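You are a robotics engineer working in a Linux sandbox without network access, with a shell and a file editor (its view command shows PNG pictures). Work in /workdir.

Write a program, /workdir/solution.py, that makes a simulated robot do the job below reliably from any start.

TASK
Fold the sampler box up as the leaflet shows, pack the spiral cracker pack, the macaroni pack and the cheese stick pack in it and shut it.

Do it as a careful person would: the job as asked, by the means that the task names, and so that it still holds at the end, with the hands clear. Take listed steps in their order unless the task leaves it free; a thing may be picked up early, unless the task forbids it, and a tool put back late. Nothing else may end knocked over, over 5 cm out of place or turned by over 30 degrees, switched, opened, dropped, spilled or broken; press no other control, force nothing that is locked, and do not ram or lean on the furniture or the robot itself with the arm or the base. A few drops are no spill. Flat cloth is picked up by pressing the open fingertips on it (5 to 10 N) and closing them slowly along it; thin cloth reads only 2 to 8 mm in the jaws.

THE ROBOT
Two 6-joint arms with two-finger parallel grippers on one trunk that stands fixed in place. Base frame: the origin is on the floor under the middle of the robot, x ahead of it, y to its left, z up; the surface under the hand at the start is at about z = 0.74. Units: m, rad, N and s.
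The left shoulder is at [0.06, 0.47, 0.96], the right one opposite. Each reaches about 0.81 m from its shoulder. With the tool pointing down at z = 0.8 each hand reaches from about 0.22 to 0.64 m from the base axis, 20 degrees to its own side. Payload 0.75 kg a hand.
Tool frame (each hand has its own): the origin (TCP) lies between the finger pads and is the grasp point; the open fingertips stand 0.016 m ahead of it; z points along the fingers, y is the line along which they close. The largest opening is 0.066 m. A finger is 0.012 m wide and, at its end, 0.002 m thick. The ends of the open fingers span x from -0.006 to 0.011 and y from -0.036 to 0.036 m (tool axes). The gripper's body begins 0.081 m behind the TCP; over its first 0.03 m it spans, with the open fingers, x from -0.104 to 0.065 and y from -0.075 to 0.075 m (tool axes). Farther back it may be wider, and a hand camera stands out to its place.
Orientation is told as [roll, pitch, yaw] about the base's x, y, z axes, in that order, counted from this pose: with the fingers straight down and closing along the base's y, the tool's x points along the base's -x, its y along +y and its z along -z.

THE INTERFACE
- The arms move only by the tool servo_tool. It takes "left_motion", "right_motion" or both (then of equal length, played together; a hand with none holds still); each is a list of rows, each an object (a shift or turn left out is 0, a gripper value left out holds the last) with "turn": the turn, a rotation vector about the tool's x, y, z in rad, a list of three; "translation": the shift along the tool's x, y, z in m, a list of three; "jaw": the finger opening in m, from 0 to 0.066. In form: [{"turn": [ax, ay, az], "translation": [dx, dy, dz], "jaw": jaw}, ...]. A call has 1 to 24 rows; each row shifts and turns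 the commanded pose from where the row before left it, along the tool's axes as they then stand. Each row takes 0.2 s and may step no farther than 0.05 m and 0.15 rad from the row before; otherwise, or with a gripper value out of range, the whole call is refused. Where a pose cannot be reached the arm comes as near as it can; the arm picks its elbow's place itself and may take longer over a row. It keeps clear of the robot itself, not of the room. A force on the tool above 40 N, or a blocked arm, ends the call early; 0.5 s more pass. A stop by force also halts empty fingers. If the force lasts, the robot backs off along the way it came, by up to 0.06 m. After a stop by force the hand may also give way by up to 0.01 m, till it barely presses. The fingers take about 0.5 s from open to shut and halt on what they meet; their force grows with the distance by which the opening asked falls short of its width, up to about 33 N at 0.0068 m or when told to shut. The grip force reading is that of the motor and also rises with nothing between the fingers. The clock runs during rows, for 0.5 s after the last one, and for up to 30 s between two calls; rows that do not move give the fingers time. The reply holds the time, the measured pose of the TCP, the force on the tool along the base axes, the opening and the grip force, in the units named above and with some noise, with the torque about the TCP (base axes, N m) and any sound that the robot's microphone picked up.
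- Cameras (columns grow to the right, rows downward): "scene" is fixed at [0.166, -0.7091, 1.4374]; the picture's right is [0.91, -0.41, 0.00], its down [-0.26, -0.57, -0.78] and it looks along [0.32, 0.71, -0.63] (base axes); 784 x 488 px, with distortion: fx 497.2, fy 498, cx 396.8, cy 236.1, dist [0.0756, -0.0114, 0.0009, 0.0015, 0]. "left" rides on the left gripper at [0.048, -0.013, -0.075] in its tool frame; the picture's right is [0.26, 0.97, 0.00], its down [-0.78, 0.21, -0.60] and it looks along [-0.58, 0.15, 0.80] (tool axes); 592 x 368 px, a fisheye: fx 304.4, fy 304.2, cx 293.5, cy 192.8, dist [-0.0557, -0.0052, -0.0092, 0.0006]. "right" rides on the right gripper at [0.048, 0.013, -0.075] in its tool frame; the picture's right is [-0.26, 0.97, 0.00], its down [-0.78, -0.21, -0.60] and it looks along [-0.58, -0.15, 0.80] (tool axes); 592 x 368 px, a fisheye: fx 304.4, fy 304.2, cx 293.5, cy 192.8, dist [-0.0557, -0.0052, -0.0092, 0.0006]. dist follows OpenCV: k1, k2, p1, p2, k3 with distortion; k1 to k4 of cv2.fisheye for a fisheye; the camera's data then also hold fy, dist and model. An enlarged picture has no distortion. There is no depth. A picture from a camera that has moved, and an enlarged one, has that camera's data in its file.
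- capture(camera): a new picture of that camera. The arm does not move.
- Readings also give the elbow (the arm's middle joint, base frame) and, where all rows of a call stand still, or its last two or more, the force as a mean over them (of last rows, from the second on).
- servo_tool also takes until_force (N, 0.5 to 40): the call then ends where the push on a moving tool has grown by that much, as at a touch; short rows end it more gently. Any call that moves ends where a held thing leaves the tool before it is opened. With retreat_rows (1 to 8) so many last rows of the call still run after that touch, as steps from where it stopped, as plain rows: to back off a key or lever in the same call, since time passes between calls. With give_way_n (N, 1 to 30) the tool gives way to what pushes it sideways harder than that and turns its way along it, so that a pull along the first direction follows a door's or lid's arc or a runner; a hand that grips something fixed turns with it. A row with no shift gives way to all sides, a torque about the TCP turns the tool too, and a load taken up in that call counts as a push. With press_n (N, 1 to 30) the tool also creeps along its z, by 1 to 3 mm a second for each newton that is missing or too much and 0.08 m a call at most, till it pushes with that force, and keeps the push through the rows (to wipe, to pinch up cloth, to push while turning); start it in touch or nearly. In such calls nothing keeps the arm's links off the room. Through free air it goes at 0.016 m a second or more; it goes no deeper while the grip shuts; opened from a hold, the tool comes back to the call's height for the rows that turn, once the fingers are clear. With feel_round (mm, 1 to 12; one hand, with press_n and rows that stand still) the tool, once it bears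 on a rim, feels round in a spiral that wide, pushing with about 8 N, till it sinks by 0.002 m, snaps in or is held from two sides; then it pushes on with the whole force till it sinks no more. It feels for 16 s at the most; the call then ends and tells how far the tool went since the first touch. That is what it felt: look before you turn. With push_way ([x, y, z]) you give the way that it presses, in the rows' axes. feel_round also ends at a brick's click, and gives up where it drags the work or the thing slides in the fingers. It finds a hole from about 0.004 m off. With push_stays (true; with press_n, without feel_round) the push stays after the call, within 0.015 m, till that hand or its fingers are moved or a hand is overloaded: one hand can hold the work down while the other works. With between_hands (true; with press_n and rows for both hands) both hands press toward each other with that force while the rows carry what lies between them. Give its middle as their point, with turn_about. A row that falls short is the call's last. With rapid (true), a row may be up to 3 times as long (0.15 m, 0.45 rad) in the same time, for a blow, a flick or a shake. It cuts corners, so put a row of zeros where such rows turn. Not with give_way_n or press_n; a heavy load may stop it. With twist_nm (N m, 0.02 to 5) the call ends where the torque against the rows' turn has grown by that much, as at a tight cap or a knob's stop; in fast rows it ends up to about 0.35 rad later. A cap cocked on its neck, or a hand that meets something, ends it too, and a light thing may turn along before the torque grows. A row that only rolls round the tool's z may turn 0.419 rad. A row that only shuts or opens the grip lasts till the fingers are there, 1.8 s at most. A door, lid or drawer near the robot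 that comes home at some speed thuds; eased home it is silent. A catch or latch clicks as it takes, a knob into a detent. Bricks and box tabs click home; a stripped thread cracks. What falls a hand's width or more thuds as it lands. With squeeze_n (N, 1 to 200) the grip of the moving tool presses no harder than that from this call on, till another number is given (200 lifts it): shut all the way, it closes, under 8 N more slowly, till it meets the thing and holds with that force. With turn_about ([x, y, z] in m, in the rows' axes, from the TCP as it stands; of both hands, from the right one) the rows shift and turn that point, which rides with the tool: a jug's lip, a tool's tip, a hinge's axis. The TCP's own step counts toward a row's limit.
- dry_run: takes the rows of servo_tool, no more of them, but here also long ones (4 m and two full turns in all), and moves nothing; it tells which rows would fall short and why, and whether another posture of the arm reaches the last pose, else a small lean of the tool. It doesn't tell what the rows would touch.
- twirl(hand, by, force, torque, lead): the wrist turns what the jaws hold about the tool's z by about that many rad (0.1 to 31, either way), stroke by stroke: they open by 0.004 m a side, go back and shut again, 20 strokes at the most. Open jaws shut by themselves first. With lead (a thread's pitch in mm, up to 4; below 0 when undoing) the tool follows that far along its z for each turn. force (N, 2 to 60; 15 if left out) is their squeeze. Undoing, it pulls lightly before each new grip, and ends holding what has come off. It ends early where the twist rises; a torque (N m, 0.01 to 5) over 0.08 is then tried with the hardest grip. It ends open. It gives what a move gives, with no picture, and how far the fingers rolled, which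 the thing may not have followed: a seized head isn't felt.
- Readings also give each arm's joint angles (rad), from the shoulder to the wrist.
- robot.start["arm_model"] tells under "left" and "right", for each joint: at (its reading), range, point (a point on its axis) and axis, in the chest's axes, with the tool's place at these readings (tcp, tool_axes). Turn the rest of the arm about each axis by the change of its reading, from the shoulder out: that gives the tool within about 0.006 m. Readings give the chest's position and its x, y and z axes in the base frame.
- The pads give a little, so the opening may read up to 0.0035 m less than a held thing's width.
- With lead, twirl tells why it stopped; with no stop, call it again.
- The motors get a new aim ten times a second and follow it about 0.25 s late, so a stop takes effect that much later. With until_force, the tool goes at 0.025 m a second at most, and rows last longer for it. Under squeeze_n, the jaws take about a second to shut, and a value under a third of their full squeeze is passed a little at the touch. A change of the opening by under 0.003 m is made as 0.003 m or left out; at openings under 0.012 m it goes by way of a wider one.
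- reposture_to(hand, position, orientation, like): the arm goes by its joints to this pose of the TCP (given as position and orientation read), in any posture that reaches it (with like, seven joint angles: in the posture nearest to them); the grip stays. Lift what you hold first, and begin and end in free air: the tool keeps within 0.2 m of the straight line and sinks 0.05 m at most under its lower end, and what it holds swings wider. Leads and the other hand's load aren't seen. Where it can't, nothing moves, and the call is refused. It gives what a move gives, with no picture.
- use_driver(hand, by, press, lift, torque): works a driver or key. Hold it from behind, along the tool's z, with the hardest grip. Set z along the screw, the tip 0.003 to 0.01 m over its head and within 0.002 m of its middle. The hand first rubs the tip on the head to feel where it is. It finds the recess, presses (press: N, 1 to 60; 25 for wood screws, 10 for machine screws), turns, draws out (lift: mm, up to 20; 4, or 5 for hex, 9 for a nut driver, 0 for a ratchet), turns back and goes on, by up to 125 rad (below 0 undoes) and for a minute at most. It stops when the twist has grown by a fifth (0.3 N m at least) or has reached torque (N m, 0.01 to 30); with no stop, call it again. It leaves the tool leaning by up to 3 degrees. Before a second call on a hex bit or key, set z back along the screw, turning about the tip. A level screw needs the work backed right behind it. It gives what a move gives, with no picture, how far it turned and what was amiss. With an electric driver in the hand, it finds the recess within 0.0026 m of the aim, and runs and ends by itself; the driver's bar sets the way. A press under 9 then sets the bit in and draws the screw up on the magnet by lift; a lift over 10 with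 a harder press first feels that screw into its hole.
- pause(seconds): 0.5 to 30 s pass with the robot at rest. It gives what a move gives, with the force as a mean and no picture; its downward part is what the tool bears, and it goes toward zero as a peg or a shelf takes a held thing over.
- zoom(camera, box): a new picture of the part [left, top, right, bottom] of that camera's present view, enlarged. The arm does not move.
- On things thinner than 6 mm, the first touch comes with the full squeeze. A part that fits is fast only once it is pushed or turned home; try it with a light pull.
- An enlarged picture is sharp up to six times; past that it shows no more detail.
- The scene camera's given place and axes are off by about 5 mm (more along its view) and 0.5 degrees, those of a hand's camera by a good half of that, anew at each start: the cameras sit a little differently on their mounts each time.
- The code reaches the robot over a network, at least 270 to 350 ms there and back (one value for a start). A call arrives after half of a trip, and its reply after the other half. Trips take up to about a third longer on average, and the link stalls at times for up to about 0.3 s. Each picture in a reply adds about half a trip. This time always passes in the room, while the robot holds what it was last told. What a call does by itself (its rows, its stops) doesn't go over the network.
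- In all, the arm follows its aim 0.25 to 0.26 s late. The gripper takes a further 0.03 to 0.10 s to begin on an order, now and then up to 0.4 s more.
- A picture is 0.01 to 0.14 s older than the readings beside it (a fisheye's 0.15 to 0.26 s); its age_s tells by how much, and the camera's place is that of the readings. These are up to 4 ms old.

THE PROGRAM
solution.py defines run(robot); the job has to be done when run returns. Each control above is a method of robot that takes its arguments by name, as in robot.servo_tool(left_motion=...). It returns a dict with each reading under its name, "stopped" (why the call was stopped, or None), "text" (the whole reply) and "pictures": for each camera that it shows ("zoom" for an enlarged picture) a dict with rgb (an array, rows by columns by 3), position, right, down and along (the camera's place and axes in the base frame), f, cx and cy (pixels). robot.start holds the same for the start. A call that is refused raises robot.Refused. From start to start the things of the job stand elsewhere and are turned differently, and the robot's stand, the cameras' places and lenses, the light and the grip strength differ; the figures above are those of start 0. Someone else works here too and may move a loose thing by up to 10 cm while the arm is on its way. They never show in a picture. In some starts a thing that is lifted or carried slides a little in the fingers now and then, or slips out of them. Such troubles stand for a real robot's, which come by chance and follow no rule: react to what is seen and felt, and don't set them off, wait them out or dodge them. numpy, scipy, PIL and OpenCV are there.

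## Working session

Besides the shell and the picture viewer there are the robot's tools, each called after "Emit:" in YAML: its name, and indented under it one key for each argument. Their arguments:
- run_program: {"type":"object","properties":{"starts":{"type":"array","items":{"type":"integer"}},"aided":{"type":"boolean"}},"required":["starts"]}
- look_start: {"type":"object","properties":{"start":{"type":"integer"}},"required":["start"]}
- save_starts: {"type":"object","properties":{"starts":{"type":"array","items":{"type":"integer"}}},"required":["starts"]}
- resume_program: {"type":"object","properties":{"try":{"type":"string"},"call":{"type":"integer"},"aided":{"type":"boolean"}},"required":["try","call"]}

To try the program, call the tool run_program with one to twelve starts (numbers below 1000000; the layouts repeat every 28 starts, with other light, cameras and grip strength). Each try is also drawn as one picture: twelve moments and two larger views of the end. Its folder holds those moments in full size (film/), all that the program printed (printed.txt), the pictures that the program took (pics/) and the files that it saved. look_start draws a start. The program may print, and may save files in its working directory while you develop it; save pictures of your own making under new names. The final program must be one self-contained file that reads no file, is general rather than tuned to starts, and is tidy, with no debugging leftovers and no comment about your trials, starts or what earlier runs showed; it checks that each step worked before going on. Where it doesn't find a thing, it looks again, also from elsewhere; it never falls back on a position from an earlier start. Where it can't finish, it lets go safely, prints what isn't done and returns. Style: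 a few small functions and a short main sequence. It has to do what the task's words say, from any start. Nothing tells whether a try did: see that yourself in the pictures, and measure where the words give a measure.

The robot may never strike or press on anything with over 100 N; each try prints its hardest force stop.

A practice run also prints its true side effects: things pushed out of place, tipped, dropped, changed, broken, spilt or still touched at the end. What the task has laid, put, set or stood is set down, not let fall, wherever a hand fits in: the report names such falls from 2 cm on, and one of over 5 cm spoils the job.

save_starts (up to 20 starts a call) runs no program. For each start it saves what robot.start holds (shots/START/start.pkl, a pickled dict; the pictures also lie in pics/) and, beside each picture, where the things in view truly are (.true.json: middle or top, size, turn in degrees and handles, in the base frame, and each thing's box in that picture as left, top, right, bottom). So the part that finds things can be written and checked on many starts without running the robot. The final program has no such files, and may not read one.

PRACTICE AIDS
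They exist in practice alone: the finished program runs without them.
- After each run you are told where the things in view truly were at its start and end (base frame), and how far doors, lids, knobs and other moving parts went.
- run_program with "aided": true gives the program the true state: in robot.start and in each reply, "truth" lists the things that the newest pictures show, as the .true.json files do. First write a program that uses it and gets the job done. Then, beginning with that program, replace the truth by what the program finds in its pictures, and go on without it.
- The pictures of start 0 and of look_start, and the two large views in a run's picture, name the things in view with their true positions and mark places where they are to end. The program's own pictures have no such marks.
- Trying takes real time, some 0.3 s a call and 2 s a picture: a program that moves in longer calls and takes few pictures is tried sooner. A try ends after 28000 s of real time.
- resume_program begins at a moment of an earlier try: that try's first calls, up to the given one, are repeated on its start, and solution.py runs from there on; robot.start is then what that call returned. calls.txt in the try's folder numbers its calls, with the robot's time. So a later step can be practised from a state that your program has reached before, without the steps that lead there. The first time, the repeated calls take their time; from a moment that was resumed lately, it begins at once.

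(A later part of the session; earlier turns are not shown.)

Emit:
run_program:
  starts: [268,269,270,271,272,273,274,275,276,277,278,279]

```text
start 268: the program ran to its end; ended at 1321 s after 619 calls; force stops 0; side effects: none; picture: runs/117_start268/film.png
truly, at the start (base frame, m): sampler box middle [0.346, -0.025, 0.741], turned 180.0 degrees; spiral cracker pack middle [0.519, 0.247, 0.754], turned 56.0 degrees; sampler box inside top [0.346, -0.027, 0.743], turned 180.0 degrees; macaroni pack middle [0.366, 0.296, 0.754], turned 24.0 degrees; cheese stick pack middle [0.546, -0.395, 0.754], turned -146.0 degrees; sampler box back wall middle [0.345, -0.132, 0.741], turned to -0.0 degrees (shut 90.0, open 0.0); sampler box leaflet middle [0.588, -0.098, 0.89], turned -92.0 degrees; sampler box right back ear middle [0.233, -0.131, 0.741], turned to 0.0 degrees (shut 90.0, open 0.0); sampler box left back ear middle [0.457, -0.133, 0.741], turned to 0.0 degrees (shut 90.0, open 0.0); sampler box right side middle [0.234, -0.024, 0.741], turned to 0.0 degrees (shut 90.0, open 0.0); sampler box inner wall middle [0.348, 0.14, 0.741], turned to -0.0 degrees (shut 90.0, open 0.0); sampler box wall top middle [0.347, 0.111, 0.741], turned to -0.0 degrees (shut 90.0, open 0.0); sampler box lid middle [0.345, -0.234, 0.741], turned to 0.0 degrees (shut 90.0, open 0.0); sampler box front wall middle [0.347, 0.082, 0.741], turned to -0.0 degrees (shut 90.0, open 0.0); sampler box left side middle [0.458, -0.026, 0.741], turned to 0.0 degrees (shut 90.0, open 0.0); sampler box right front ear middle [0.235, 0.083, 0.741], turned to -0.0 degrees (shut 90.0, open 0.0)
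truly, at the end (base frame, m): sampler box inside top [0.412, 0.033, 0.743], turned 179.0 degrees; sampler box wall top middle [0.413, 0.113, 0.792], turned to 92.7 degrees (shut 90.0, open 0.0); sampler box front wall middle [0.413, 0.116, 0.767], turned to 89.5 degrees (shut 90.0, open 0.0); sampler box lid flap middle [0.413, 0.104, 0.773], turned to 87.7 degrees (shut 90.0, open 0.0); sampler box inner wall middle [0.413, 0.109, 0.767], turned to 86.5 degrees (shut 90.0, open 0.0)
truly, parts that move: sampler box back wall turns from 90 (shut) to 0 (open) degrees: -0 at the start, -5.5 to 90.6 on the way, 87.6 at the end; sampler box right back ear turns from 90 (shut) to 0 (open) degrees: 0 at the start, -73 to 159.3 on the way, 90.7 at the end; sampler box left back ear turns from 90 (shut) to 0 (open) degrees: 0 at the start, -77.8 to 158.5 on the way, 93.3 at the end; sampler box right side turns from 90 (shut) to 0 (open) degrees: 0 at the start, 0 to 159.2 on the way, 91.3 at the end; sampler box inner wall turns from 90 (shut) to 0 (open) degrees: -0 at the start, -0 to 131.9 on the way, 86.5 at the end; sampler box wall top turns from 90 (shut) to 0 (open) degrees: -0 at the start, -0.4 to 94.6 on the way, 92.7 at the end; sampler box lid turns from 90 (shut) to 0 (open) degrees: 0 at the start, -1.2 to 91.9 on the way, 91.9 at the end; sampler box front wall turns from 90 (shut) to 0 (open) degrees: -0 at the start, -6.6 to 90.6 on the way, 89.5 at the end
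The box is folded, packed and shut.

start 269: the program ran to its end; ended at 1347 s after 599 calls; force stops 0; side effects: none; picture: runs/117_start269/film.png
truly, at the start (base frame, m): sampler box middle [0.46, 0.099, 0.741], turned 167.0 degrees; spiral cracker pack middle [0.603, 0.347, 0.754], turned 152.0 degrees; sampler box inside top [0.46, 0.097, 0.743], turned 167.0 degrees; macaroni pack middle [0.374, 0.441, 0.754], turned 17.0 degrees; cheese stick pack middle [0.397, -0.296, 0.754], turned 68.0 degrees; sampler box right back ear middle [0.328, 0.02, 0.741], turned to 0.0 degrees (shut 90.0, open 0.0); sampler box right lid wing middle [0.314, -0.086, 0.741], turned to 0.0 degrees (shut 90.0, open 0.0); sampler box inner wall middle [0.497, 0.259, 0.741], turned to -0.0 degrees (shut 90.0, open 0.0); sampler box back wall middle [0.437, -0.006, 0.741], turned to -0.0 degrees (shut 90.0, open 0.0); sampler box lid middle [0.414, -0.105, 0.741], turned to -0.0 degrees (shut 90.0, open 0.0); sampler box wall top middle [0.49, 0.232, 0.741], turned to -0.0 degrees (shut 90.0, open 0.0); sampler box right front ear middle [0.375, 0.229, 0.741], turned to -0.0 degrees (shut 90.0, open 0.0); sampler box front wall middle [0.484, 0.204, 0.741], turned to -0.0 degrees (shut 90.0, open 0.0); sampler box right side middle [0.351, 0.124, 0.741], turned to 0.0 degrees (shut 90.0, open 0.0); sampler box lid flap middle [0.393, -0.2, 0.741], turned to 0.0 degrees (shut 90.0, open 0.0); sampler box left lid wing middle [0.513, -0.131, 0.741], turned to 0.0 degrees (shut 90.0, open 0.0)
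truly, at the end (base frame, m): sampler box inside top [0.392, 0.026, 0.743], turned 179.0 degrees; sampler box wall top middle [0.393, 0.106, 0.792], turned to 91.5 degrees (shut 90.0, open 0.0); sampler box front wall middle [0.393, 0.11, 0.767], turned to 89.5 degrees (shut 90.0, open 0.0); sampler box inner wall middle [0.393, 0.103, 0.767], turned to 87.7 degrees (shut 90.0, open 0.0); sampler box lid flap middle [0.393, 0.098, 0.773], turned to 87.7 degrees (shut 90.0, open 0.0)
truly, parts that move: sampler box right back ear turns from 90 (shut) to 0 (open) degrees: 0 at the start, -76.6 to 158.4 on the way, 90.3 at the end; sampler box right lid wing turns from 90 (shut) to 0 (open) degrees: 0 at the start, 0 to 172 on the way, 96.8 at the end; sampler box inner wall turns from 90 (shut) to 0 (open) degrees: -0 at the start, -0 to 130 on the way, 87.7 at the end; sampler box back wall turns from 90 (shut) to 0 (open) degrees: -0 at the start, -5.3 to 90.6 on the way, 87.5 at the end; sampler box lid turns from 90 (shut) to 0 (open) degrees: -0 at the start, -1.2 to 91.9 on the way, 91.9 at the end; sampler box wall top turns from 90 (shut) to 0 (open) degrees: -0 at the start, -0.4 to 93.5 on the way, 91.5 at the end; sampler box right front ear turns from 90 (shut) to 0 (open) degrees: -0 at the start, -76.7 to 156.8 on the way, 89.6 at the end; sampler box front wall turns from 90 (shut) to 0 (open) degrees: -0 at the start, -4.7 to 90.7 on the way, 89.5 at the end
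The box is folded, packed and shut.

start 270: the program ran to its end; ended at 1274 s after 572 calls; force stops 0; side effects: none; picture: runs/117_start270/film.png
truly, at the start (base frame, m): sampler box middle [0.472, 0.084, 0.741], turned 156.0 degrees; spiral cracker pack middle [0.579, 0.353, 0.754], turned 163.0 degrees; sampler box inside top [0.472, 0.082, 0.743], turned 156.0 degrees; macaroni pack middle [0.473, 0.429, 0.754], turned 101.0 degrees; cheese stick pack middle [0.56, -0.4, 0.754], turned 91.0 degrees; sampler box right lid wing middle [0.294, -0.07, 0.741], turned to 0.0 degrees (shut 90.0, open 0.0); sampler box right front ear middle [0.413, 0.227, 0.741], turned to -0.0 degrees (shut 90.0, open 0.0); sampler box right side middle [0.37, 0.129, 0.741], turned to 0.0 degrees (shut 90.0, open 0.0); sampler box right back ear middle [0.327, 0.031, 0.741], turned to 0.0 degrees (shut 90.0, open 0.0); sampler box lid middle [0.388, -0.108, 0.741], turned to 0.0 degrees (shut 90.0, open 0.0); sampler box lid flap middle [0.349, -0.197, 0.741], turned to 0.0 degrees (shut 90.0, open 0.0); sampler box back wall middle [0.429, -0.014, 0.741], turned to -0.0 degrees (shut 90.0, open 0.0); sampler box front wall middle [0.515, 0.182, 0.741], turned to -0.0 degrees (shut 90.0, open 0.0); sampler box wall top middle [0.527, 0.208, 0.741], turned to -0.0 degrees (shut 90.0, open 0.0); sampler box inner wall middle [0.538, 0.235, 0.741], turned to -0.0 degrees (shut 90.0, open 0.0); sampler box left lid wing middle [0.48, -0.152, 0.741], turned to 0.0 degrees (shut 90.0, open 0.0)
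truly, at the end (base frame, m): sampler box middle [0.416, 0.035, 0.741], turned 179.0 degrees; sampler box inside top [0.416, 0.033, 0.743], turned 179.0 degrees; sampler box wall top middle [0.417, 0.113, 0.792], turned to 92.2 degrees (shut 90.0, open 0.0); sampler box front wall middle [0.417, 0.116, 0.767], turned to 89.5 degrees (shut 90.0, open 0.0); sampler box inner wall middle [0.417, 0.109, 0.767], turned to 87.0 degrees (shut 90.0, open 0.0); sampler box lid flap middle [0.417, 0.105, 0.77], turned to 86.7 degrees (shut 90.0, open 0.0)
truly, parts that move: sampler box right lid wing turns from 90 (shut) to 0 (open) degrees: 0 at the start, 0 to 172 on the way, 96.5 at the end; sampler box right front ear turns from 90 (shut) to 0 (open) degrees: -0 at the start, -77.1 to 155 on the way, 89.6 at the end; sampler box right side turns from 90 (shut) to 0 (open) degrees: 0 at the start, 0 to 160.5 on the way, 91.4 at the end; sampler box right back ear turns from 90 (shut) to 0 (open) degrees: 0 at the start, -77 to 156.6 on the way, 89.8 at the end; sampler box lid turns from 90 (shut) to 0 (open) degrees: 0 at the start, -1.4 to 93 on the way, 93 at the end; sampler box lid flap turns from 90 (shut) to 0 (open) degrees: 0 at the start, 0 to 120.4 on the way, 86.7 at the end; sampler box back wall turns from 90 (shut) to 0 (open) degrees: -0 at the start, -3.3 to 90.6 on the way, 87.6 at the end; sampler box front wall turns from 90 (shut) to 0 (open) degrees: -0 at the start, -4.4 to 90.6 on the way, 89.5 at the end
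The box is folded, packed and shut.

start 271: the program ran to its end; ended at 1390 s after 636 calls; force stops 1, the hardest at 40 N; side effects: none; picture: runs/117_start271/film.png
truly, at the start (base frame, m): sampler box middle [0.447, 0.062, 0.741], turned 170.0 degrees; spiral cracker pack middle [0.648, 0.252, 0.754], turned 125.0 degrees; sampler box inside top [0.446, 0.06, 0.743], turned 170.0 degrees; macaroni pack middle [0.477, 0.415, 0.754], turned 103.0 degrees; cheese stick pack middle [0.435, -0.39, 0.754], turned 75.0 degrees; sampler box right back ear middle [0.317, -0.023, 0.741], turned to 0.0 degrees (shut 90.0, open 0.0); sampler box right lid wing middle [0.309, -0.129, 0.741], turned to 0.0 degrees (shut 90.0, open 0.0); sampler box back wall middle [0.427, -0.043, 0.741], turned to -0.0 degrees (shut 90.0, open 0.0); sampler box lid middle [0.409, -0.144, 0.741], turned to 0.0 degrees (shut 90.0, open 0.0); sampler box right front ear middle [0.356, 0.188, 0.741], turned to -0.0 degrees (shut 90.0, open 0.0); sampler box right side middle [0.336, 0.082, 0.741], turned to 0.0 degrees (shut 90.0, open 0.0); sampler box wall top middle [0.471, 0.196, 0.741], turned to -0.0 degrees (shut 90.0, open 0.0); sampler box front wall middle [0.466, 0.168, 0.741], turned to -0.0 degrees (shut 90.0, open 0.0); sampler box inner wall middle [0.476, 0.224, 0.741], turned to -0.0 degrees (shut 90.0, open 0.0); sampler box lid flap middle [0.392, -0.24, 0.741], turned to 0.0 degrees (shut 90.0, open 0.0); sampler box left lid wing middle [0.509, -0.165, 0.741], turned to 0.0 degrees (shut 90.0, open 0.0)
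truly, at the end (base frame, m): sampler box inside top [0.398, 0.024, 0.743], turned 179.0 degrees; sampler box wall top middle [0.399, 0.104, 0.792], turned to 92.2 degrees (shut 90.0, open 0.0); sampler box front wall middle [0.399, 0.108, 0.767], turned to 89.5 degrees (shut 90.0, open 0.0); sampler box inner wall middle [0.399, 0.1, 0.767], turned to 87.0 degrees (shut 90.0, open 0.0); sampler box lid flap middle [0.399, 0.096, 0.772], turned to 87.5 degrees (shut 90.0, open 0.0)
truly, parts that move: sampler box right back ear turns from 90 (shut) to 0 (open) degrees: 0 at the start, -74.3 to 156.4 on the way, 89.5 at the end; sampler box right lid wing turns from 90 (shut) to 0 (open) degrees: 0 at the start, 0 to 172 on the way, 96.6 at the end; sampler box back wall turns from 90 (shut) to 0 (open) degrees: -0 at the start, -4.2 to 90.6 on the way, 87.5 at the end; sampler box lid turns from 90 (shut) to 0 (open) degrees: 0 at the start, -1.1 to 92.1 on the way, 92.1 at the end; sampler box right front ear turns from 90 (shut) to 0 (open) degrees: -0 at the start, -74.3 to 155.8 on the way, 89.6 at the end; sampler box right side turns from 90 (shut) to 0 (open) degrees: 0 at the start, 0 to 159.6 on the way, 91.4 at the end; sampler box wall top turns from 90 (shut) to 0 (open) degrees: -0 at the start, -0.7 to 95.1 on the way, 92.2 at the end; sampler box front wall turns from 90 (shut) to 0 (open) degrees: -0 at the start, -3.7 to 90.6 on the way, 89.5 at the end
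The box is folded, packed and shut.

start 272: the program ran to its end; ended at 1375 s after 603 calls; force stops 0; side effects: none; picture: runs/117_start272/film.png
truly, at the start (base frame, m): sampler box middle [0.488, 0.056, 0.741], turned 162.0 degrees; spiral cracker pack middle [0.636, 0.332, 0.754], turned -15.0 degrees; sampler box inside top [0.488, 0.054, 0.743], turned 162.0 degrees; macaroni pack middle [0.457, 0.359, 0.754], turned -73.0 degrees; cheese stick pack middle [0.549, -0.431, 0.754], turned 154.0 degrees; sampler box right back ear middle [0.349, -0.012, 0.741], turned to 0.0 degrees (shut 90.0, open 0.0); sampler box right lid wing middle [0.327, -0.116, 0.741], turned to 0.0 degrees (shut 90.0, open 0.0); sampler box back wall middle [0.456, -0.046, 0.741], turned to -0.0 degrees (shut 90.0, open 0.0); sampler box lid middle [0.425, -0.143, 0.741], turned to -0.0 degrees (shut 90.0, open 0.0); sampler box right side middle [0.381, 0.09, 0.741], turned to -0.0 degrees (shut 90.0, open 0.0); sampler box lid flap middle [0.395, -0.236, 0.741], turned to 0.0 degrees (shut 90.0, open 0.0); sampler box left lid wing middle [0.52, -0.177, 0.741], turned to 0.0 degrees (shut 90.0, open 0.0); sampler box left back ear middle [0.562, -0.08, 0.741], turned to 0.0 degrees (shut 90.0, open 0.0); sampler box right front ear middle [0.414, 0.193, 0.741], turned to -0.0 degrees (shut 90.0, open 0.0); sampler box left side middle [0.595, 0.022, 0.741], turned to -0.0 degrees (shut 90.0, open 0.0); sampler box front wall middle [0.521, 0.158, 0.741], turned to -0.0 degrees (shut 90.0, open 0.0)
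truly, at the end (base frame, m): sampler box inside top [0.422, 0.025, 0.743], turned 178.0 degrees; sampler box wall top middle [0.425, 0.106, 0.792], turned to 92.7 degrees (shut 90.0, open 0.0); sampler box front wall middle [0.425, 0.109, 0.767], turned to 89.5 degrees (shut 90.0, open 0.0); sampler box inner wall middle [0.425, 0.102, 0.767], turned to 86.5 degrees (shut 90.0, open 0.0); sampler box lid flap middle [0.425, 0.097, 0.77], turned to 86.8 degrees (shut 90.0, open 0.0)
truly, parts that move: sampler box right back ear turns from 90 (shut) to 0 (open) degrees: 0 at the start, -72.4 to 158.5 on the way, 89.9 at the end; sampler box right lid wing turns from 90 (shut) to 0 (open) degrees: 0 at the start, 0 to 172 on the way, 96.8 at the end; sampler box back wall turns from 90 (shut) to 0 (open) degrees: -0 at the start, -4.9 to 90.6 on the way, 87.6 at the end; sampler box lid turns from 90 (shut) to 0 (open) degrees: -0 at the start, -1.6 to 92.9 on the way, 92.9 at the end; sampler box right side turns from 90 (shut) to 0 (open) degrees: -0 at the start, -0 to 159 on the way, 91.3 at the end; sampler box lid flap turns from 90 (shut) to 0 (open) degrees: 0 at the start, 0 to 114.5 on the way, 86.8 at the end; sampler box left lid wing turns from 90 (shut) to 0 (open) degrees: 0 at the start, 0 to 172 on the way, 96.8 at the end; sampler box left back ear turns from 90 (shut) to 0 (open) degrees: 0 at the start, -78.5 to 159.3 on the way, 93.8 at the end
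The box is folded, packed and shut.

start 273: the program ran to its end; ended at 1347 s after 594 calls; force stops 1, the hardest at 40 N; side effects: none; picture: runs/117_start273/film.png
truly, at the start (base frame, m): sampler box middle [0.389, -0.079, 0.741], turned 171.0 degrees; spiral cracker pack middle [0.451, 0.159, 0.754], turned 73.0 degrees; sampler box inside top [0.389, -0.081, 0.743], turned 171.0 degrees; macaroni pack middle [0.332, 0.266, 0.754], turned -89.0 degrees; cheese stick pack middle [0.469, -0.445, 0.754], turned -67.0 degrees; sampler box back wall middle [0.372, -0.185, 0.741], turned to -0.0 degrees (shut 90.0, open 0.0); sampler box right front ear middle [0.297, 0.046, 0.741], turned to -0.0 degrees (shut 90.0, open 0.0); sampler box wall top middle [0.412, 0.055, 0.741], turned to -0.0 degrees (shut 90.0, open 0.0); sampler box inner wall middle [0.416, 0.083, 0.741], turned to -0.0 degrees (shut 90.0, open 0.0); sampler box front wall middle [0.407, 0.027, 0.741], turned to -0.0 degrees (shut 90.0, open 0.0); sampler box lid middle [0.355, -0.285, 0.741], turned to 0.0 degrees (shut 90.0, open 0.0); sampler box left back ear middle [0.482, -0.203, 0.741], turned to 0.0 degrees (shut 90.0, open 0.0); sampler box leaflet middle [0.591, -0.074, 0.89], turned -91.0 degrees; sampler box right back ear middle [0.261, -0.166, 0.741], turned to 0.0 degrees (shut 90.0, open 0.0); sampler box left lid wing middle [0.455, -0.305, 0.741], turned to 0.0 degrees (shut 90.0, open 0.0); sampler box right side middle [0.279, -0.06, 0.741], turned to 0.0 degrees (shut 90.0, open 0.0)
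truly, at the end (base frame, m): sampler box inside top [0.41, 0.036, 0.743], turned -180.0 degrees; sampler box wall top middle [0.409, 0.117, 0.792], turned to 92.6 degrees (shut 90.0, open 0.0); sampler box front wall middle [0.409, 0.12, 0.767], turned to 89.5 degrees (shut 90.0, open 0.0); sampler box lid flap middle [0.409, 0.108, 0.774], turned to 88.1 degrees (shut 90.0, open 0.0); sampler box inner wall middle [0.409, 0.113, 0.767], turned to 86.6 degrees (shut 90.0, open 0.0)
truly, parts that move: sampler box back wall turns from 90 (shut) to 0 (open) degrees: -0 at the start, -6.9 to 90.6 on the way, 87.5 at the end; sampler box right front ear turns from 90 (shut) to 0 (open) degrees: -0 at the start, -72.2 to 160 on the way, 89.6 at the end; sampler box wall top turns from 90 (shut) to 0 (open) degrees: -0 at the start, -0.4 to 93.8 on the way, 92.6 at the end; sampler box inner wall turns from 90 (shut) to 0 (open) degrees: -0 at the start, -0 to 134.6 on the way, 86.6 at the end; sampler box front wall turns from 90 (shut) to 0 (open) degrees: -0 at the start, -7.6 to 90.6 on the way, 89.5 at the end; sampler box lid turns from 90 (shut) to 0 (open) degrees: 0 at the start, -1.1 to 91.5 on the way, 91.5 at the end; sampler box left back ear turns from 90 (shut) to 0 (open) degrees: 0 at the start, -78.8 to 159.2 on the way, 94.2 at the end; sampler box right back ear turns from 90 (shut) to 0 (open) degrees: 0 at the start, -72.1 to 159.1 on the way, 90.8 at the end
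The box is folded, packed and shut.

start 274: the program ran to its end; ended at 1328 s after 610 calls; force stops 0; side effects: none; picture: runs/117_start274/film.png
truly, at the start (base frame, m): sampler box middle [0.451, 0.152, 0.741], turned -165.0 degrees; spiral cracker pack middle [0.452, 0.466, 0.754], turned 180.0 degrees; sampler box inside top [0.451, 0.151, 0.743], turned -165.0 degrees; macaroni pack middle [0.588, 0.379, 0.754], turned -94.0 degrees; cheese stick pack middle [0.361, -0.301, 0.754], turned 180.0 degrees; sampler box right back ear middle [0.369, 0.021, 0.741], turned to 0.0 degrees (shut 90.0, open 0.0); sampler box right side middle [0.342, 0.124, 0.741], turned to 0.0 degrees (shut 90.0, open 0.0); sampler box right lid wing middle [0.406, -0.079, 0.741], turned to 0.0 degrees (shut 90.0, open 0.0); sampler box inner wall middle [0.409, 0.312, 0.741], turned to -0.0 degrees (shut 90.0, open 0.0); sampler box back wall middle [0.478, 0.049, 0.741], turned to -0.0 degrees (shut 90.0, open 0.0); sampler box wall top middle [0.416, 0.284, 0.741], turned to -0.0 degrees (shut 90.0, open 0.0); sampler box front wall middle [0.423, 0.256, 0.741], turned to -0.0 degrees (shut 90.0, open 0.0); sampler box lid middle [0.503, -0.05, 0.741], turned to 0.0 degrees (shut 90.0, open 0.0); sampler box right front ear middle [0.315, 0.228, 0.741], turned to -0.0 degrees (shut 90.0, open 0.0); sampler box left front ear middle [0.532, 0.285, 0.741], turned to -0.0 degrees (shut 90.0, open 0.0); sampler box lid flap middle [0.528, -0.144, 0.741], turned to 0.0 degrees (shut 90.0, open 0.0)
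truly, at the end (base frame, m): sampler box inside top [0.403, 0.026, 0.743], turned 180.0 degrees; sampler box wall top middle [0.403, 0.106, 0.792], turned to 91.8 degrees (shut 90.0, open 0.0); sampler box front wall middle [0.403, 0.109, 0.767], turned to 89.5 degrees (shut 90.0, open 0.0); sampler box inner wall middle [0.403, 0.102, 0.767], turned to 87.4 degrees (shut 90.0, open 0.0); sampler box lid flap middle [0.403, 0.098, 0.769], turned to 86.3 degrees (shut 90.0, open 0.0)
truly, parts that move: sampler box right back ear turns from 90 (shut) to 0 (open) degrees: 0 at the start, -74.3 to 156.5 on the way, 89.5 at the end; sampler box right side turns from 90 (shut) to 0 (open) degrees: 0 at the start, 0 to 159.6 on the way, 91.5 at the end; sampler box right lid wing turns from 90 (shut) to 0 (open) degrees: 0 at the start, 0 to 172 on the way, 96.5 at the end; sampler box inner wall turns from 90 (shut) to 0 (open) degrees: -0 at the start, -0 to 136.4 on the way, 87.4 at the end; sampler box back wall turns from 90 (shut) to 0 (open) degrees: -0 at the start, -6 to 90.6 on the way, 87.6 at the end; sampler box wall top turns from 90 (shut) to 0 (open) degrees: -0 at the start, -0.7 to 93.9 on the way, 91.8 at the end; sampler box front wall turns from 90 (shut) to 0 (open) degrees: -0 at the start, -3.6 to 90.6 on the way, 89.5 at the end; sampler box lid turns from 90 (shut) to 0 (open) degrees: 0 at the start, -1.2 to 93.5 on the way, 93.5 at the end
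The box is folded, packed and shut.

start 275: the program ran to its end; ended at 1257 s after 579 calls; force stops 0; side effects: none; picture: runs/117_start275/film.png
truly, at the start (base frame, m): sampler box middle [0.407, 0.101, 0.741], turned 174.0 degrees; spiral cracker pack middle [0.598, 0.328, 0.754], turned -177.0 degrees; sampler box inside top [0.407, 0.099, 0.743], turned 174.0 degrees; macaroni pack middle [0.379, 0.481, 0.754], turned 169.0 degrees; cheese stick pack middle [0.344, -0.346, 0.754], turned 160.0 degrees; sampler box back wall middle [0.396, -0.005, 0.741], turned to -0.0 degrees (shut 90.0, open 0.0); sampler box lid middle [0.385, -0.107, 0.741], turned to 0.0 degrees (shut 90.0, open 0.0); sampler box right back ear middle [0.284, 0.007, 0.741], turned to 0.0 degrees (shut 90.0, open 0.0); sampler box right lid wing middle [0.283, -0.099, 0.741], turned to 0.0 degrees (shut 90.0, open 0.0); sampler box inner wall middle [0.425, 0.265, 0.741], turned to -0.0 degrees (shut 90.0, open 0.0); sampler box wall top middle [0.422, 0.237, 0.741], turned to -0.0 degrees (shut 90.0, open 0.0); sampler box left back ear middle [0.507, -0.017, 0.741], turned to 0.0 degrees (shut 90.0, open 0.0); sampler box left lid wing middle [0.485, -0.121, 0.741], turned to 0.0 degrees (shut 90.0, open 0.0); sampler box right side middle [0.296, 0.113, 0.741], turned to 0.0 degrees (shut 90.0, open 0.0); sampler box right front ear middle [0.307, 0.22, 0.741], turned to -0.0 degrees (shut 90.0, open 0.0); sampler box front wall middle [0.419, 0.208, 0.741], turned to -0.0 degrees (shut 90.0, open 0.0)
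truly, at the end (base frame, m): sampler box middle [0.412, 0.038, 0.741], turned 179.0 degrees; sampler box inside top [0.412, 0.036, 0.743], turned 179.0 degrees; sampler box wall top middle [0.413, 0.117, 0.792], turned to 91.7 degrees (shut 90.0, open 0.0); sampler box front wall middle [0.414, 0.12, 0.767], turned to 89.5 degrees (shut 90.0, open 0.0); sampler box lid flap middle [0.413, 0.108, 0.775], turned to 88.2 degrees (shut 90.0, open 0.0); sampler box inner wall middle [0.413, 0.113, 0.767], turned to 87.5 degrees (shut 90.0, open 0.0)
truly, parts that move: sampler box back wall turns from 90 (shut) to 0 (open) degrees: -0 at the start, -6.3 to 90.6 on the way, 87.5 at the end; sampler box lid turns from 90 (shut) to 0 (open) degrees: 0 at the start, -2.5 to 91.3 on the way, 91.3 at the end; sampler box right back ear turns from 90 (shut) to 0 (open) degrees: 0 at the start, -76.5 to 159.3 on the way, 90.5 at the end; sampler box right lid wing turns from 90 (shut) to 0 (open) degrees: 0 at the start, 0 to 172 on the way, 96.6 at the end; sampler box inner wall turns from 90 (shut) to 0 (open) degrees: -0 at the start, -0 to 133.6 on the way, 87.5 at the end; sampler box wall top turns from 90 (shut) to 0 (open) degrees: -0 at the start, -0.4 to 93.9 on the way, 91.7 at the end; sampler box left back ear turns from 90 (shut) to 0 (open) degrees: 0 at the start, -78.7 to 159.1 on the way, 90.7 at the end; sampler box left lid wing turns from 90 (shut) to 0 (open) degrees: 0 at the start, 0 to 172 on the way, 96.7 at the end
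The box is folded, packed and shut.

start 276: the program ran to its end; ended at 1326 s after 594 calls; force stops 0; side effects: none; picture: runs/117_start276/film.png
truly, at the start (base frame, m): sampler box middle [0.348, 0.019, 0.741], turned 146.0 degrees; spiral cracker pack middle [0.552, 0.273, 0.754], turned -86.0 degrees; sampler box inside top [0.347, 0.018, 0.743], turned 146.0 degrees; macaroni pack middle [0.387, 0.375, 0.754], turned 78.0 degrees; cheese stick pack middle [0.292, -0.408, 0.754], turned 4.0 degrees; sampler box left back ear middle [0.382, -0.132, 0.741], turned to 0.0 degrees (shut 90.0, open 0.0); sampler box back wall middle [0.289, -0.07, 0.741], turned to -0.0 degrees (shut 90.0, open 0.0); sampler box left lid wing middle [0.314, -0.214, 0.741], turned to 0.0 degrees (shut 90.0, open 0.0); sampler box lid middle [0.232, -0.155, 0.741], turned to 0.0 degrees (shut 90.0, open 0.0); sampler box right front ear middle [0.315, 0.171, 0.741], turned to -0.0 degrees (shut 90.0, open 0.0); sampler box leaflet middle [0.585, -0.089, 0.89], turned -91.0 degrees; sampler box inner wall middle [0.44, 0.156, 0.741], turned to -0.0 degrees (shut 90.0, open 0.0); sampler box wall top middle [0.424, 0.132, 0.741], turned to -0.0 degrees (shut 90.0, open 0.0); sampler box left side middle [0.441, -0.043, 0.741], turned to -0.0 degrees (shut 90.0, open 0.0); sampler box front wall middle [0.408, 0.108, 0.741], turned to -0.0 degrees (shut 90.0, open 0.0); sampler box right back ear middle [0.196, -0.007, 0.741], turned to 0.0 degrees (shut 90.0, open 0.0)
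truly, at the end (base frame, m): sampler box inside top [0.406, 0.04, 0.743], turned 178.0 degrees; sampler box wall top middle [0.408, 0.12, 0.792], turned to 91.4 degrees (shut 90.0, open 0.0); sampler box front wall middle [0.408, 0.124, 0.767], turned to 89.5 degrees (shut 90.0, open 0.0); sampler box inner wall middle [0.408, 0.116, 0.767], turned to 87.9 degrees (shut 90.0, open 0.0); sampler box lid flap middle [0.407, 0.112, 0.769], turned to 86.5 degrees (shut 90.0, open 0.0)
truly, parts that move: sampler box left back ear turns from 90 (shut) to 0 (open) degrees: 0 at the start, -78.7 to 158.8 on the way, 93.8 at the end; sampler box back wall turns from 90 (shut) to 0 (open) degrees: -0 at the start, -4.3 to 90.6 on the way, 87.6 at the end; sampler box left lid wing turns from 90 (shut) to 0 (open) degrees: 0 at the start, 0 to 172 on the way, 96.7 at the end; sampler box lid turns from 90 (shut) to 0 (open) degrees: 0 at the start, -1.6 to 93.2 on the way, 93.2 at the end; sampler box right front ear turns from 90 (shut) to 0 (open) degrees: -0 at the start, -76.9 to 157.2 on the way, 89.6 at the end; sampler box inner wall turns from 90 (shut) to 0 (open) degrees: -0 at the start, -0 to 130.7 on the way, 87.9 at the end; sampler box wall top turns from 90 (shut) to 0 (open) degrees: -0 at the start, -0.4 to 93.9 on the way, 91.4 at the end; sampler box left side turns from 90 (shut) to 0 (open) degrees: -0 at the start, -0 to 161 on the way, 91.4 at the end
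The box is folded, packed and shut.

start 277: the program ran to its end; ended at 1329 s after 608 calls; force stops 0; side effects: none; picture: runs/117_start277/film.png
truly, at the start (base frame, m): sampler box middle [0.401, -0.022, 0.741], turned 144.0 degrees; spiral cracker pack middle [0.483, 0.327, 0.754], turned -79.0 degrees; sampler box inside top [0.4, -0.024, 0.743], turned 144.0 degrees; macaroni pack middle [0.341, 0.204, 0.754], turned 148.0 degrees; cheese stick pack middle [0.386, -0.392, 0.754], turned -139.0 degrees; sampler box back wall middle [0.337, -0.109, 0.741], turned to -0.0 degrees (shut 90.0, open 0.0); sampler box lid middle [0.277, -0.191, 0.741], turned to -0.0 degrees (shut 90.0, open 0.0); sampler box right front ear middle [0.375, 0.131, 0.741], turned to -0.0 degrees (shut 90.0, open 0.0); sampler box right back ear middle [0.248, -0.042, 0.741], turned to 0.0 degrees (shut 90.0, open 0.0); sampler box left back ear middle [0.428, -0.175, 0.741], turned to 0.0 degrees (shut 90.0, open 0.0); sampler box right side middle [0.311, 0.044, 0.741], turned to 0.0 degrees (shut 90.0, open 0.0); sampler box right lid wing middle [0.193, -0.133, 0.741], turned to 0.0 degrees (shut 90.0, open 0.0); sampler box left lid wing middle [0.357, -0.254, 0.741], turned to 0.0 degrees (shut 90.0, open 0.0); sampler box left side middle [0.491, -0.089, 0.741], turned to -0.0 degrees (shut 90.0, open 0.0); sampler box front wall middle [0.465, 0.064, 0.741], turned to -0.0 degrees (shut 90.0, open 0.0); sampler box wall top middle [0.482, 0.087, 0.741], turned to -0.0 degrees (shut 90.0, open 0.0)
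truly, at the end (base frame, m): sampler box middle [0.403, 0.034, 0.741], turned -180.0 degrees; sampler box inside top [0.403, 0.032, 0.743], turned -180.0 degrees; sampler box wall top middle [0.402, 0.112, 0.792], turned to 92.3 degrees (shut 90.0, open 0.0); sampler box front wall middle [0.402, 0.116, 0.767], turned to 89.5 degrees (shut 90.0, open 0.0); sampler box inner wall middle [0.402, 0.109, 0.767], turned to 86.9 degrees (shut 90.0, open 0.0); sampler box lid flap middle [0.402, 0.104, 0.771], turned to 87.1 degrees (shut 90.0, open 0.0)
truly, parts that move: sampler box back wall turns from 90 (shut) to 0 (open) degrees: -0 at the start, -6.4 to 90.6 on the way, 87.5 at the end; sampler box lid turns from 90 (shut) to 0 (open) degrees: -0 at the start, -1.2 to 92.5 on the way, 92.5 at the end; sampler box right front ear turns from 90 (shut) to 0 (open) degrees: -0 at the start, -76.4 to 156.8 on the way, 89.6 at the end; sampler box right back ear turns from 90 (shut) to 0 (open) degrees: 0 at the start, -76.4 to 158.5 on the way, 89.5 at the end; sampler box left back ear turns from 90 (shut) to 0 (open) degrees: 0 at the start, -78.3 to 158.8 on the way, 94 at the end; sampler box right side turns from 90 (shut) to 0 (open) degrees: 0 at the start, 0 to 160.3 on the way, 91.3 at the end; sampler box right lid wing turns from 90 (shut) to 0 (open) degrees: 0 at the start, 0 to 172 on the way, 96.4 at the end; sampler box left lid wing turns from 90 (shut) to 0 (open) degrees: 0 at the start, 0 to 172 on the way, 96.6 at the end
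The box is folded, packed and shut.

start 278: the program ran to its end; ended at 1176 s after 530 calls; force stops 0; side effects: none; picture: runs/117_start278/film.png
truly, at the start (base frame, m): sampler box middle [0.395, 0.062, 0.741], turned -175.0 degrees; spiral cracker pack middle [0.607, 0.319, 0.754], turned -70.0 degrees; sampler box inside top [0.395, 0.06, 0.743], turned -175.0 degrees; macaroni pack middle [0.514, 0.374, 0.754], turned 180.0 degrees; cheese stick pack middle [0.405, -0.398, 0.754], turned -97.0 degrees; sampler box inner wall middle [0.38, 0.226, 0.741], turned to -0.0 degrees (shut 90.0, open 0.0); sampler box wall top middle [0.383, 0.197, 0.741], turned to -0.0 degrees (shut 90.0, open 0.0); sampler box left front ear middle [0.497, 0.179, 0.741], turned to -0.0 degrees (shut 90.0, open 0.0); sampler box front wall middle [0.385, 0.169, 0.741], turned to -0.0 degrees (shut 90.0, open 0.0); sampler box right front ear middle [0.274, 0.159, 0.741], turned to -0.0 degrees (shut 90.0, open 0.0); sampler box left side middle [0.507, 0.072, 0.741], turned to 0.0 degrees (shut 90.0, open 0.0); sampler box right back ear middle [0.294, -0.055, 0.741], turned to 0.0 degrees (shut 90.0, open 0.0); sampler box right lid wing middle [0.314, -0.159, 0.741], turned to 0.0 degrees (shut 90.0, open 0.0); sampler box leaflet middle [0.623, -0.002, 0.89], turned -88.0 degrees; sampler box right side middle [0.284, 0.052, 0.741], turned to 0.0 degrees (shut 90.0, open 0.0); sampler box back wall middle [0.405, -0.045, 0.741], turned to -0.0 degrees (shut 90.0, open 0.0)
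truly, at the end (base frame, m): sampler box middle [0.415, 0.036, 0.741], turned -180.0 degrees; sampler box inside top [0.415, 0.035, 0.743], turned -180.0 degrees; sampler box wall top middle [0.415, 0.115, 0.792], turned to 92.1 degrees (shut 90.0, open 0.0); sampler box front wall middle [0.415, 0.118, 0.767], turned to 89.5 degrees (shut 90.0, open 0.0); sampler box inner wall middle [0.415, 0.111, 0.767], turned to 87.1 degrees (shut 90.0, open 0.0); sampler box lid flap middle [0.415, 0.106, 0.769], turned to 86.3 degrees (shut 90.0, open 0.0)
truly, parts that move: sampler box inner wall turns from 90 (shut) to 0 (open) degrees: -0 at the start, -0 to 132.9 on the way, 87.1 at the end; sampler box wall top turns from 90 (shut) to 0 (open) degrees: -0 at the start, -0.6 to 94.2 on the way, 92.1 at the end; sampler box left front ear turns from 90 (shut) to 0 (open) degrees: -0 at the start, -78.8 to 157.3 on the way, 89.6 at the end; sampler box front wall turns from 90 (shut) to 0 (open) degrees: -0 at the start, -7.1 to 90.7 on the way, 89.5 at the end; sampler box right front ear turns from 90 (shut) to 0 (open) degrees: -0 at the start, -75.8 to 158.5 on the way, 89.6 at the end; sampler box left side turns from 90 (shut) to 0 (open) degrees: 0 at the start, 0 to 161 on the way, 91.4 at the end; sampler box right back ear turns from 90 (shut) to 0 (open) degrees: 0 at the start, -75.8 to 156.5 on the way, 89.5 at the end; sampler box right lid wing turns from 90 (shut) to 0 (open) degrees: 0 at the start, 0 to 172 on the way, 96.7 at the end
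The box is folded, packed and shut.

start 279: the program ran to its end; ended at 1341 s after 620 calls; force stops 0; side effects: none; picture: runs/117_start279/film.png
truly, at the start (base frame, m): sampler box middle [0.477, -0.015, 0.741], turned -178.0 degrees; spiral cracker pack middle [0.449, 0.251, 0.754], turned 140.0 degrees; sampler box inside top [0.477, -0.017, 0.743], turned -178.0 degrees; macaroni pack middle [0.691, 0.204, 0.754], turned 102.0 degrees; cheese stick pack middle [0.573, -0.386, 0.754], turned -72.0 degrees; sampler box right front ear middle [0.361, 0.089, 0.741], turned to -0.0 degrees (shut 90.0, open 0.0); sampler box inner wall middle [0.471, 0.15, 0.741], turned to -0.0 degrees (shut 90.0, open 0.0); sampler box wall top middle [0.472, 0.121, 0.741], turned to -0.0 degrees (shut 90.0, open 0.0); sampler box front wall middle [0.473, 0.092, 0.741], turned to -0.0 degrees (shut 90.0, open 0.0); sampler box right back ear middle [0.368, -0.125, 0.741], turned to 0.0 degrees (shut 90.0, open 0.0); sampler box right side middle [0.365, -0.019, 0.741], turned to -0.0 degrees (shut 90.0, open 0.0); sampler box right lid wing middle [0.382, -0.231, 0.741], turned to 0.0 degrees (shut 90.0, open 0.0); sampler box back wall middle [0.48, -0.122, 0.741], turned to -0.0 degrees (shut 90.0, open 0.0); sampler box left front ear middle [0.585, 0.096, 0.741], turned to -0.0 degrees (shut 90.0, open 0.0); sampler box lid middle [0.484, -0.224, 0.741], turned to 0.0 degrees (shut 90.0, open 0.0); sampler box left back ear middle [0.592, -0.118, 0.741], turned to 0.0 degrees (shut 90.0, open 0.0)
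truly, at the end (base frame, m): sampler box middle [0.425, 0.036, 0.741], turned 179.0 degrees; sampler box inside top [0.425, 0.034, 0.743], turned 179.0 degrees; sampler box wall top middle [0.426, 0.114, 0.792], turned to 93.2 degrees (shut 90.0, open 0.0); sampler box front wall middle [0.427, 0.117, 0.767], turned to 89.5 degrees (shut 90.0, open 0.0); sampler box inner wall middle [0.426, 0.11, 0.767], turned to 86.0 degrees (shut 90.0, open 0.0); sampler box lid flap middle [0.426, 0.106, 0.77], turned to 86.9 degrees (shut 90.0, open 0.0)
truly, parts that move: sampler box right front ear turns from 90 (shut) to 0 (open) degrees: -0 at the start, -77.3 to 158.9 on the way, 89.6 at the end; sampler box inner wall turns from 90 (shut) to 0 (open) degrees: -0 at the start, -0 to 132.5 on the way, 86 at the end; sampler box wall top turns from 90 (shut) to 0 (open) degrees: -0 at the start, -0.7 to 94.9 on the way, 93.2 at the end; sampler box front wall turns from 90 (shut) to 0 (open) degrees: -0 at the start, -6.3 to 90.6 on the way, 89.5 at the end; sampler box right back ear turns from 90 (shut) to 0 (open) degrees: 0 at the start, -77.2 to 154.1 on the way, 89.5 at the end; sampler box right side turns from 90 (shut) to 0 (open) degrees: -0 at the start, -0 to 160.5 on the way, 91.5 at the end; sampler box right lid wing turns from 90 (shut) to 0 (open) degrees: 0 at the start, 0 to 172 on the way, 96.8 at the end; sampler box back wall turns from 90 (shut) to 0 (open) degrees: -0 at the start, -6.9 to 90.5 on the way, 87.6 at the end
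The box is folded, packed and shut.
```

```bash
cd /workdir; cat dev/ends.py; python3 dev/ends.py 117; ls runs/117_start268 runs/117_start268/film | head -40; ls runs/117_start268/pics | wc -l; df -h /workdir | tail -1
```

```text
# montage: the last look into the open box (largest share of all three labels, pack not in hand), and the final film frame
import sys,glob,cv2,numpy as np,json,os
rows=[]
for r in sorted(glob.glob('/workdir/runs/'+sys.argv[1]+'*')):
    pics=sorted(glob.glob(r+'/pics/*.png'),key=lambda p:int(os.path.basename(p).split('_')[0]))
    best=None
    for p in pics[-14:]:
        d=json.load(open(p[:-3]+'json')); im=cv2.imread(p)
        pos,al=np.array(d['position']),np.array(d['along'])
        t=np.log((cv2.blur(im,(3,3)).astype(np.float32)+1))
        red=((t[...,2]-t[...,1])>0.95).sum(); yel=((t[...,1]-t[...,0])>1.1).sum()
        s=min(red,yel)*(pos[2]>0.97)
        if best is None or s>best[0]: best=(s,p,im)
    a=cv2.resize(best[2][0:300,100:500],(266,200),interpolation=cv2.INTER_AREA)
    cv2.putText(a,r.split('start')[1]+' #'+os.path.basename(best[1])[:3],(4,18),0,0.6,(0,255,255),2)
    rows.append(a)
while len(rows)%4: rows.append(rows[0]*0)
cv2.imwrite('/workdir/pics/ends_%s.png'%sys.argv[1],np.vstack([np.hstack(rows[i:i+4]) for i in range(0,len(rows),4)]))
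runs/117_start268:
calls.txt
film
film.png
pics
printed.txt
solution.py

runs/117_start268/film:
00_0s.png
01_33s.png
02_94s.png
03_143s.png
04_203s.png
05_316s.png
06_436s.png
07_674s.png
08_789s.png
09_924s.png
10_1145s.png
11_1321s.png
234
/dev/vda        252G  9.7G   72G  12% /
```

View /workdir/pics/ends_117.png

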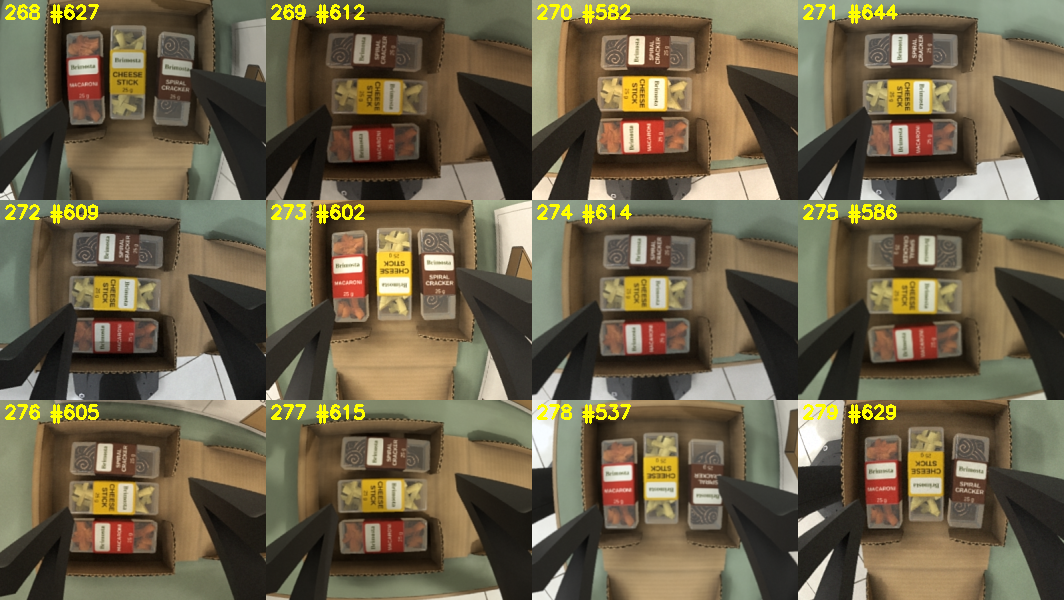

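View /workdir/runs/117_start271/film.png

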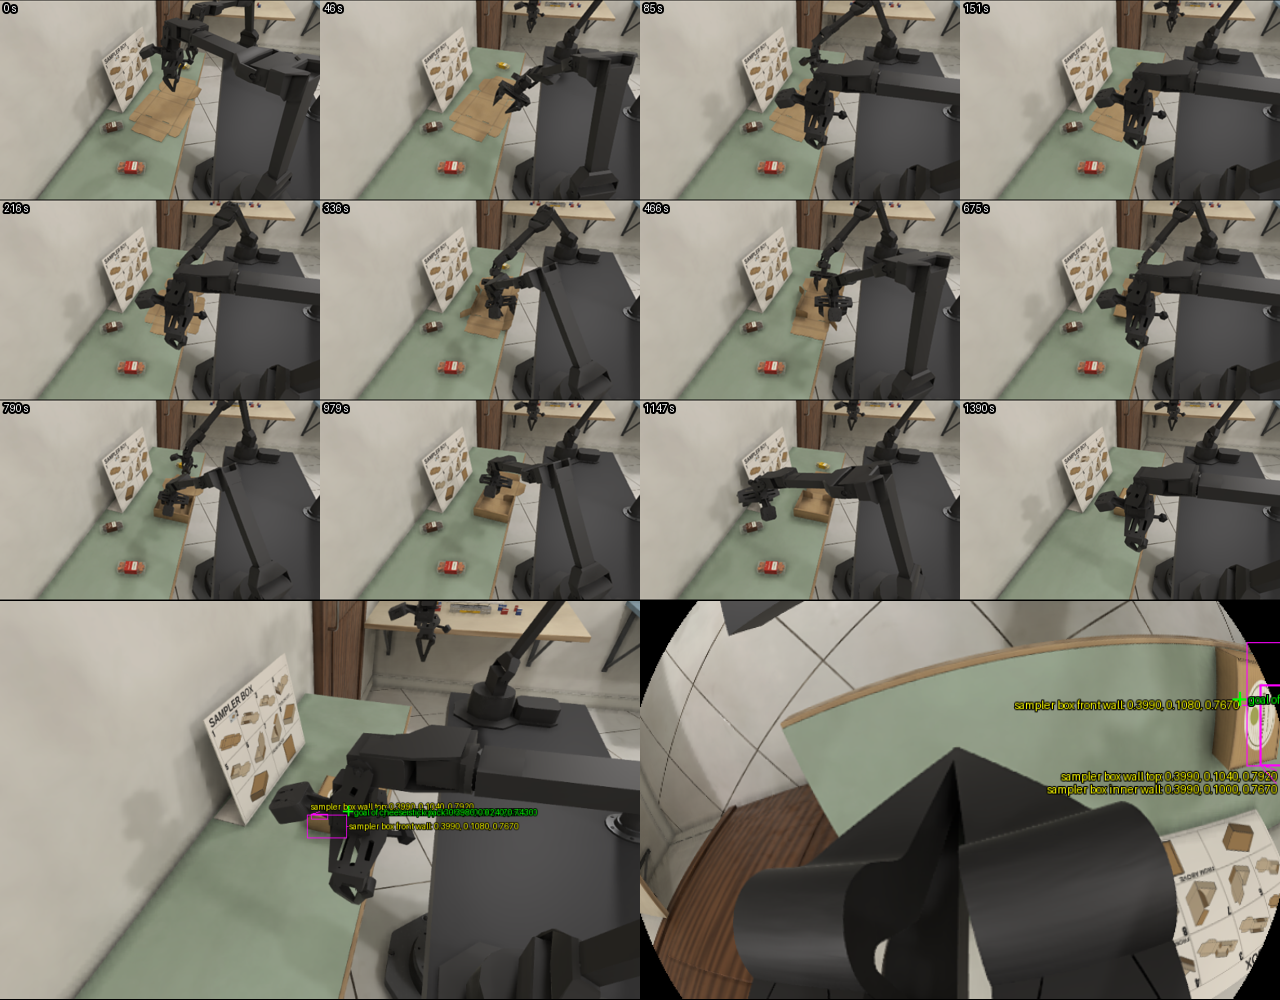

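```bash
cd /workdir; cat > dev/lasts.py <<'E'
import sys,glob,cv2,numpy as np,os
rows=[]
for r in sorted(glob.glob('/workdir/runs/'+sys.argv[1]+'*')):
    p=sorted(glob.glob(r+'/pics/*.png'),key=lambda p:int(os.path.basename(p).split('_')[0]))[-1]
    a=cv2.resize(cv2.imread(p)[0:330,76:516],(320,240),interpolation=cv2.INTER_AREA)
    cv2.putText(a,r.split('start')[1],(4,18),0,0.6,(0,255,255),2); rows.append(a)
while len(rows)%4: rows.append(rows[0]*0)
cv2.imwrite('/workdir/pics/lasts_%s.png'%sys.argv[1],np.vstack([np.hstack(rows[i:i+4]) for i in range(0,len(rows),4)]))
E
python3 dev/lasts.py 117; head -5 runs/117_start271/calls.txt | cut -c1-250; grep -i -c "thud" runs/117_*/calls.txt; grep -i "stop\|thud" runs/117_start27[13]/calls.txt | cut -c1-250 | head -20
```

```text
1 0.2 s capture
2 0.7 s capture
3 1.2 s capture
4 4.9 s servo_tool
5 5.2 s capture
runs/117_start268/calls.txt:0
runs/117_start269/calls.txt:0
runs/117_start270/calls.txt:0
runs/117_start271/calls.txt:0
runs/117_start272/calls.txt:0
runs/117_start273/calls.txt:0
runs/117_start274/calls.txt:0
runs/117_start275/calls.txt:0
runs/117_start276/calls.txt:0
runs/117_start277/calls.txt:0
runs/117_start278/calls.txt:0
runs/117_start279/calls.txt:0
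```

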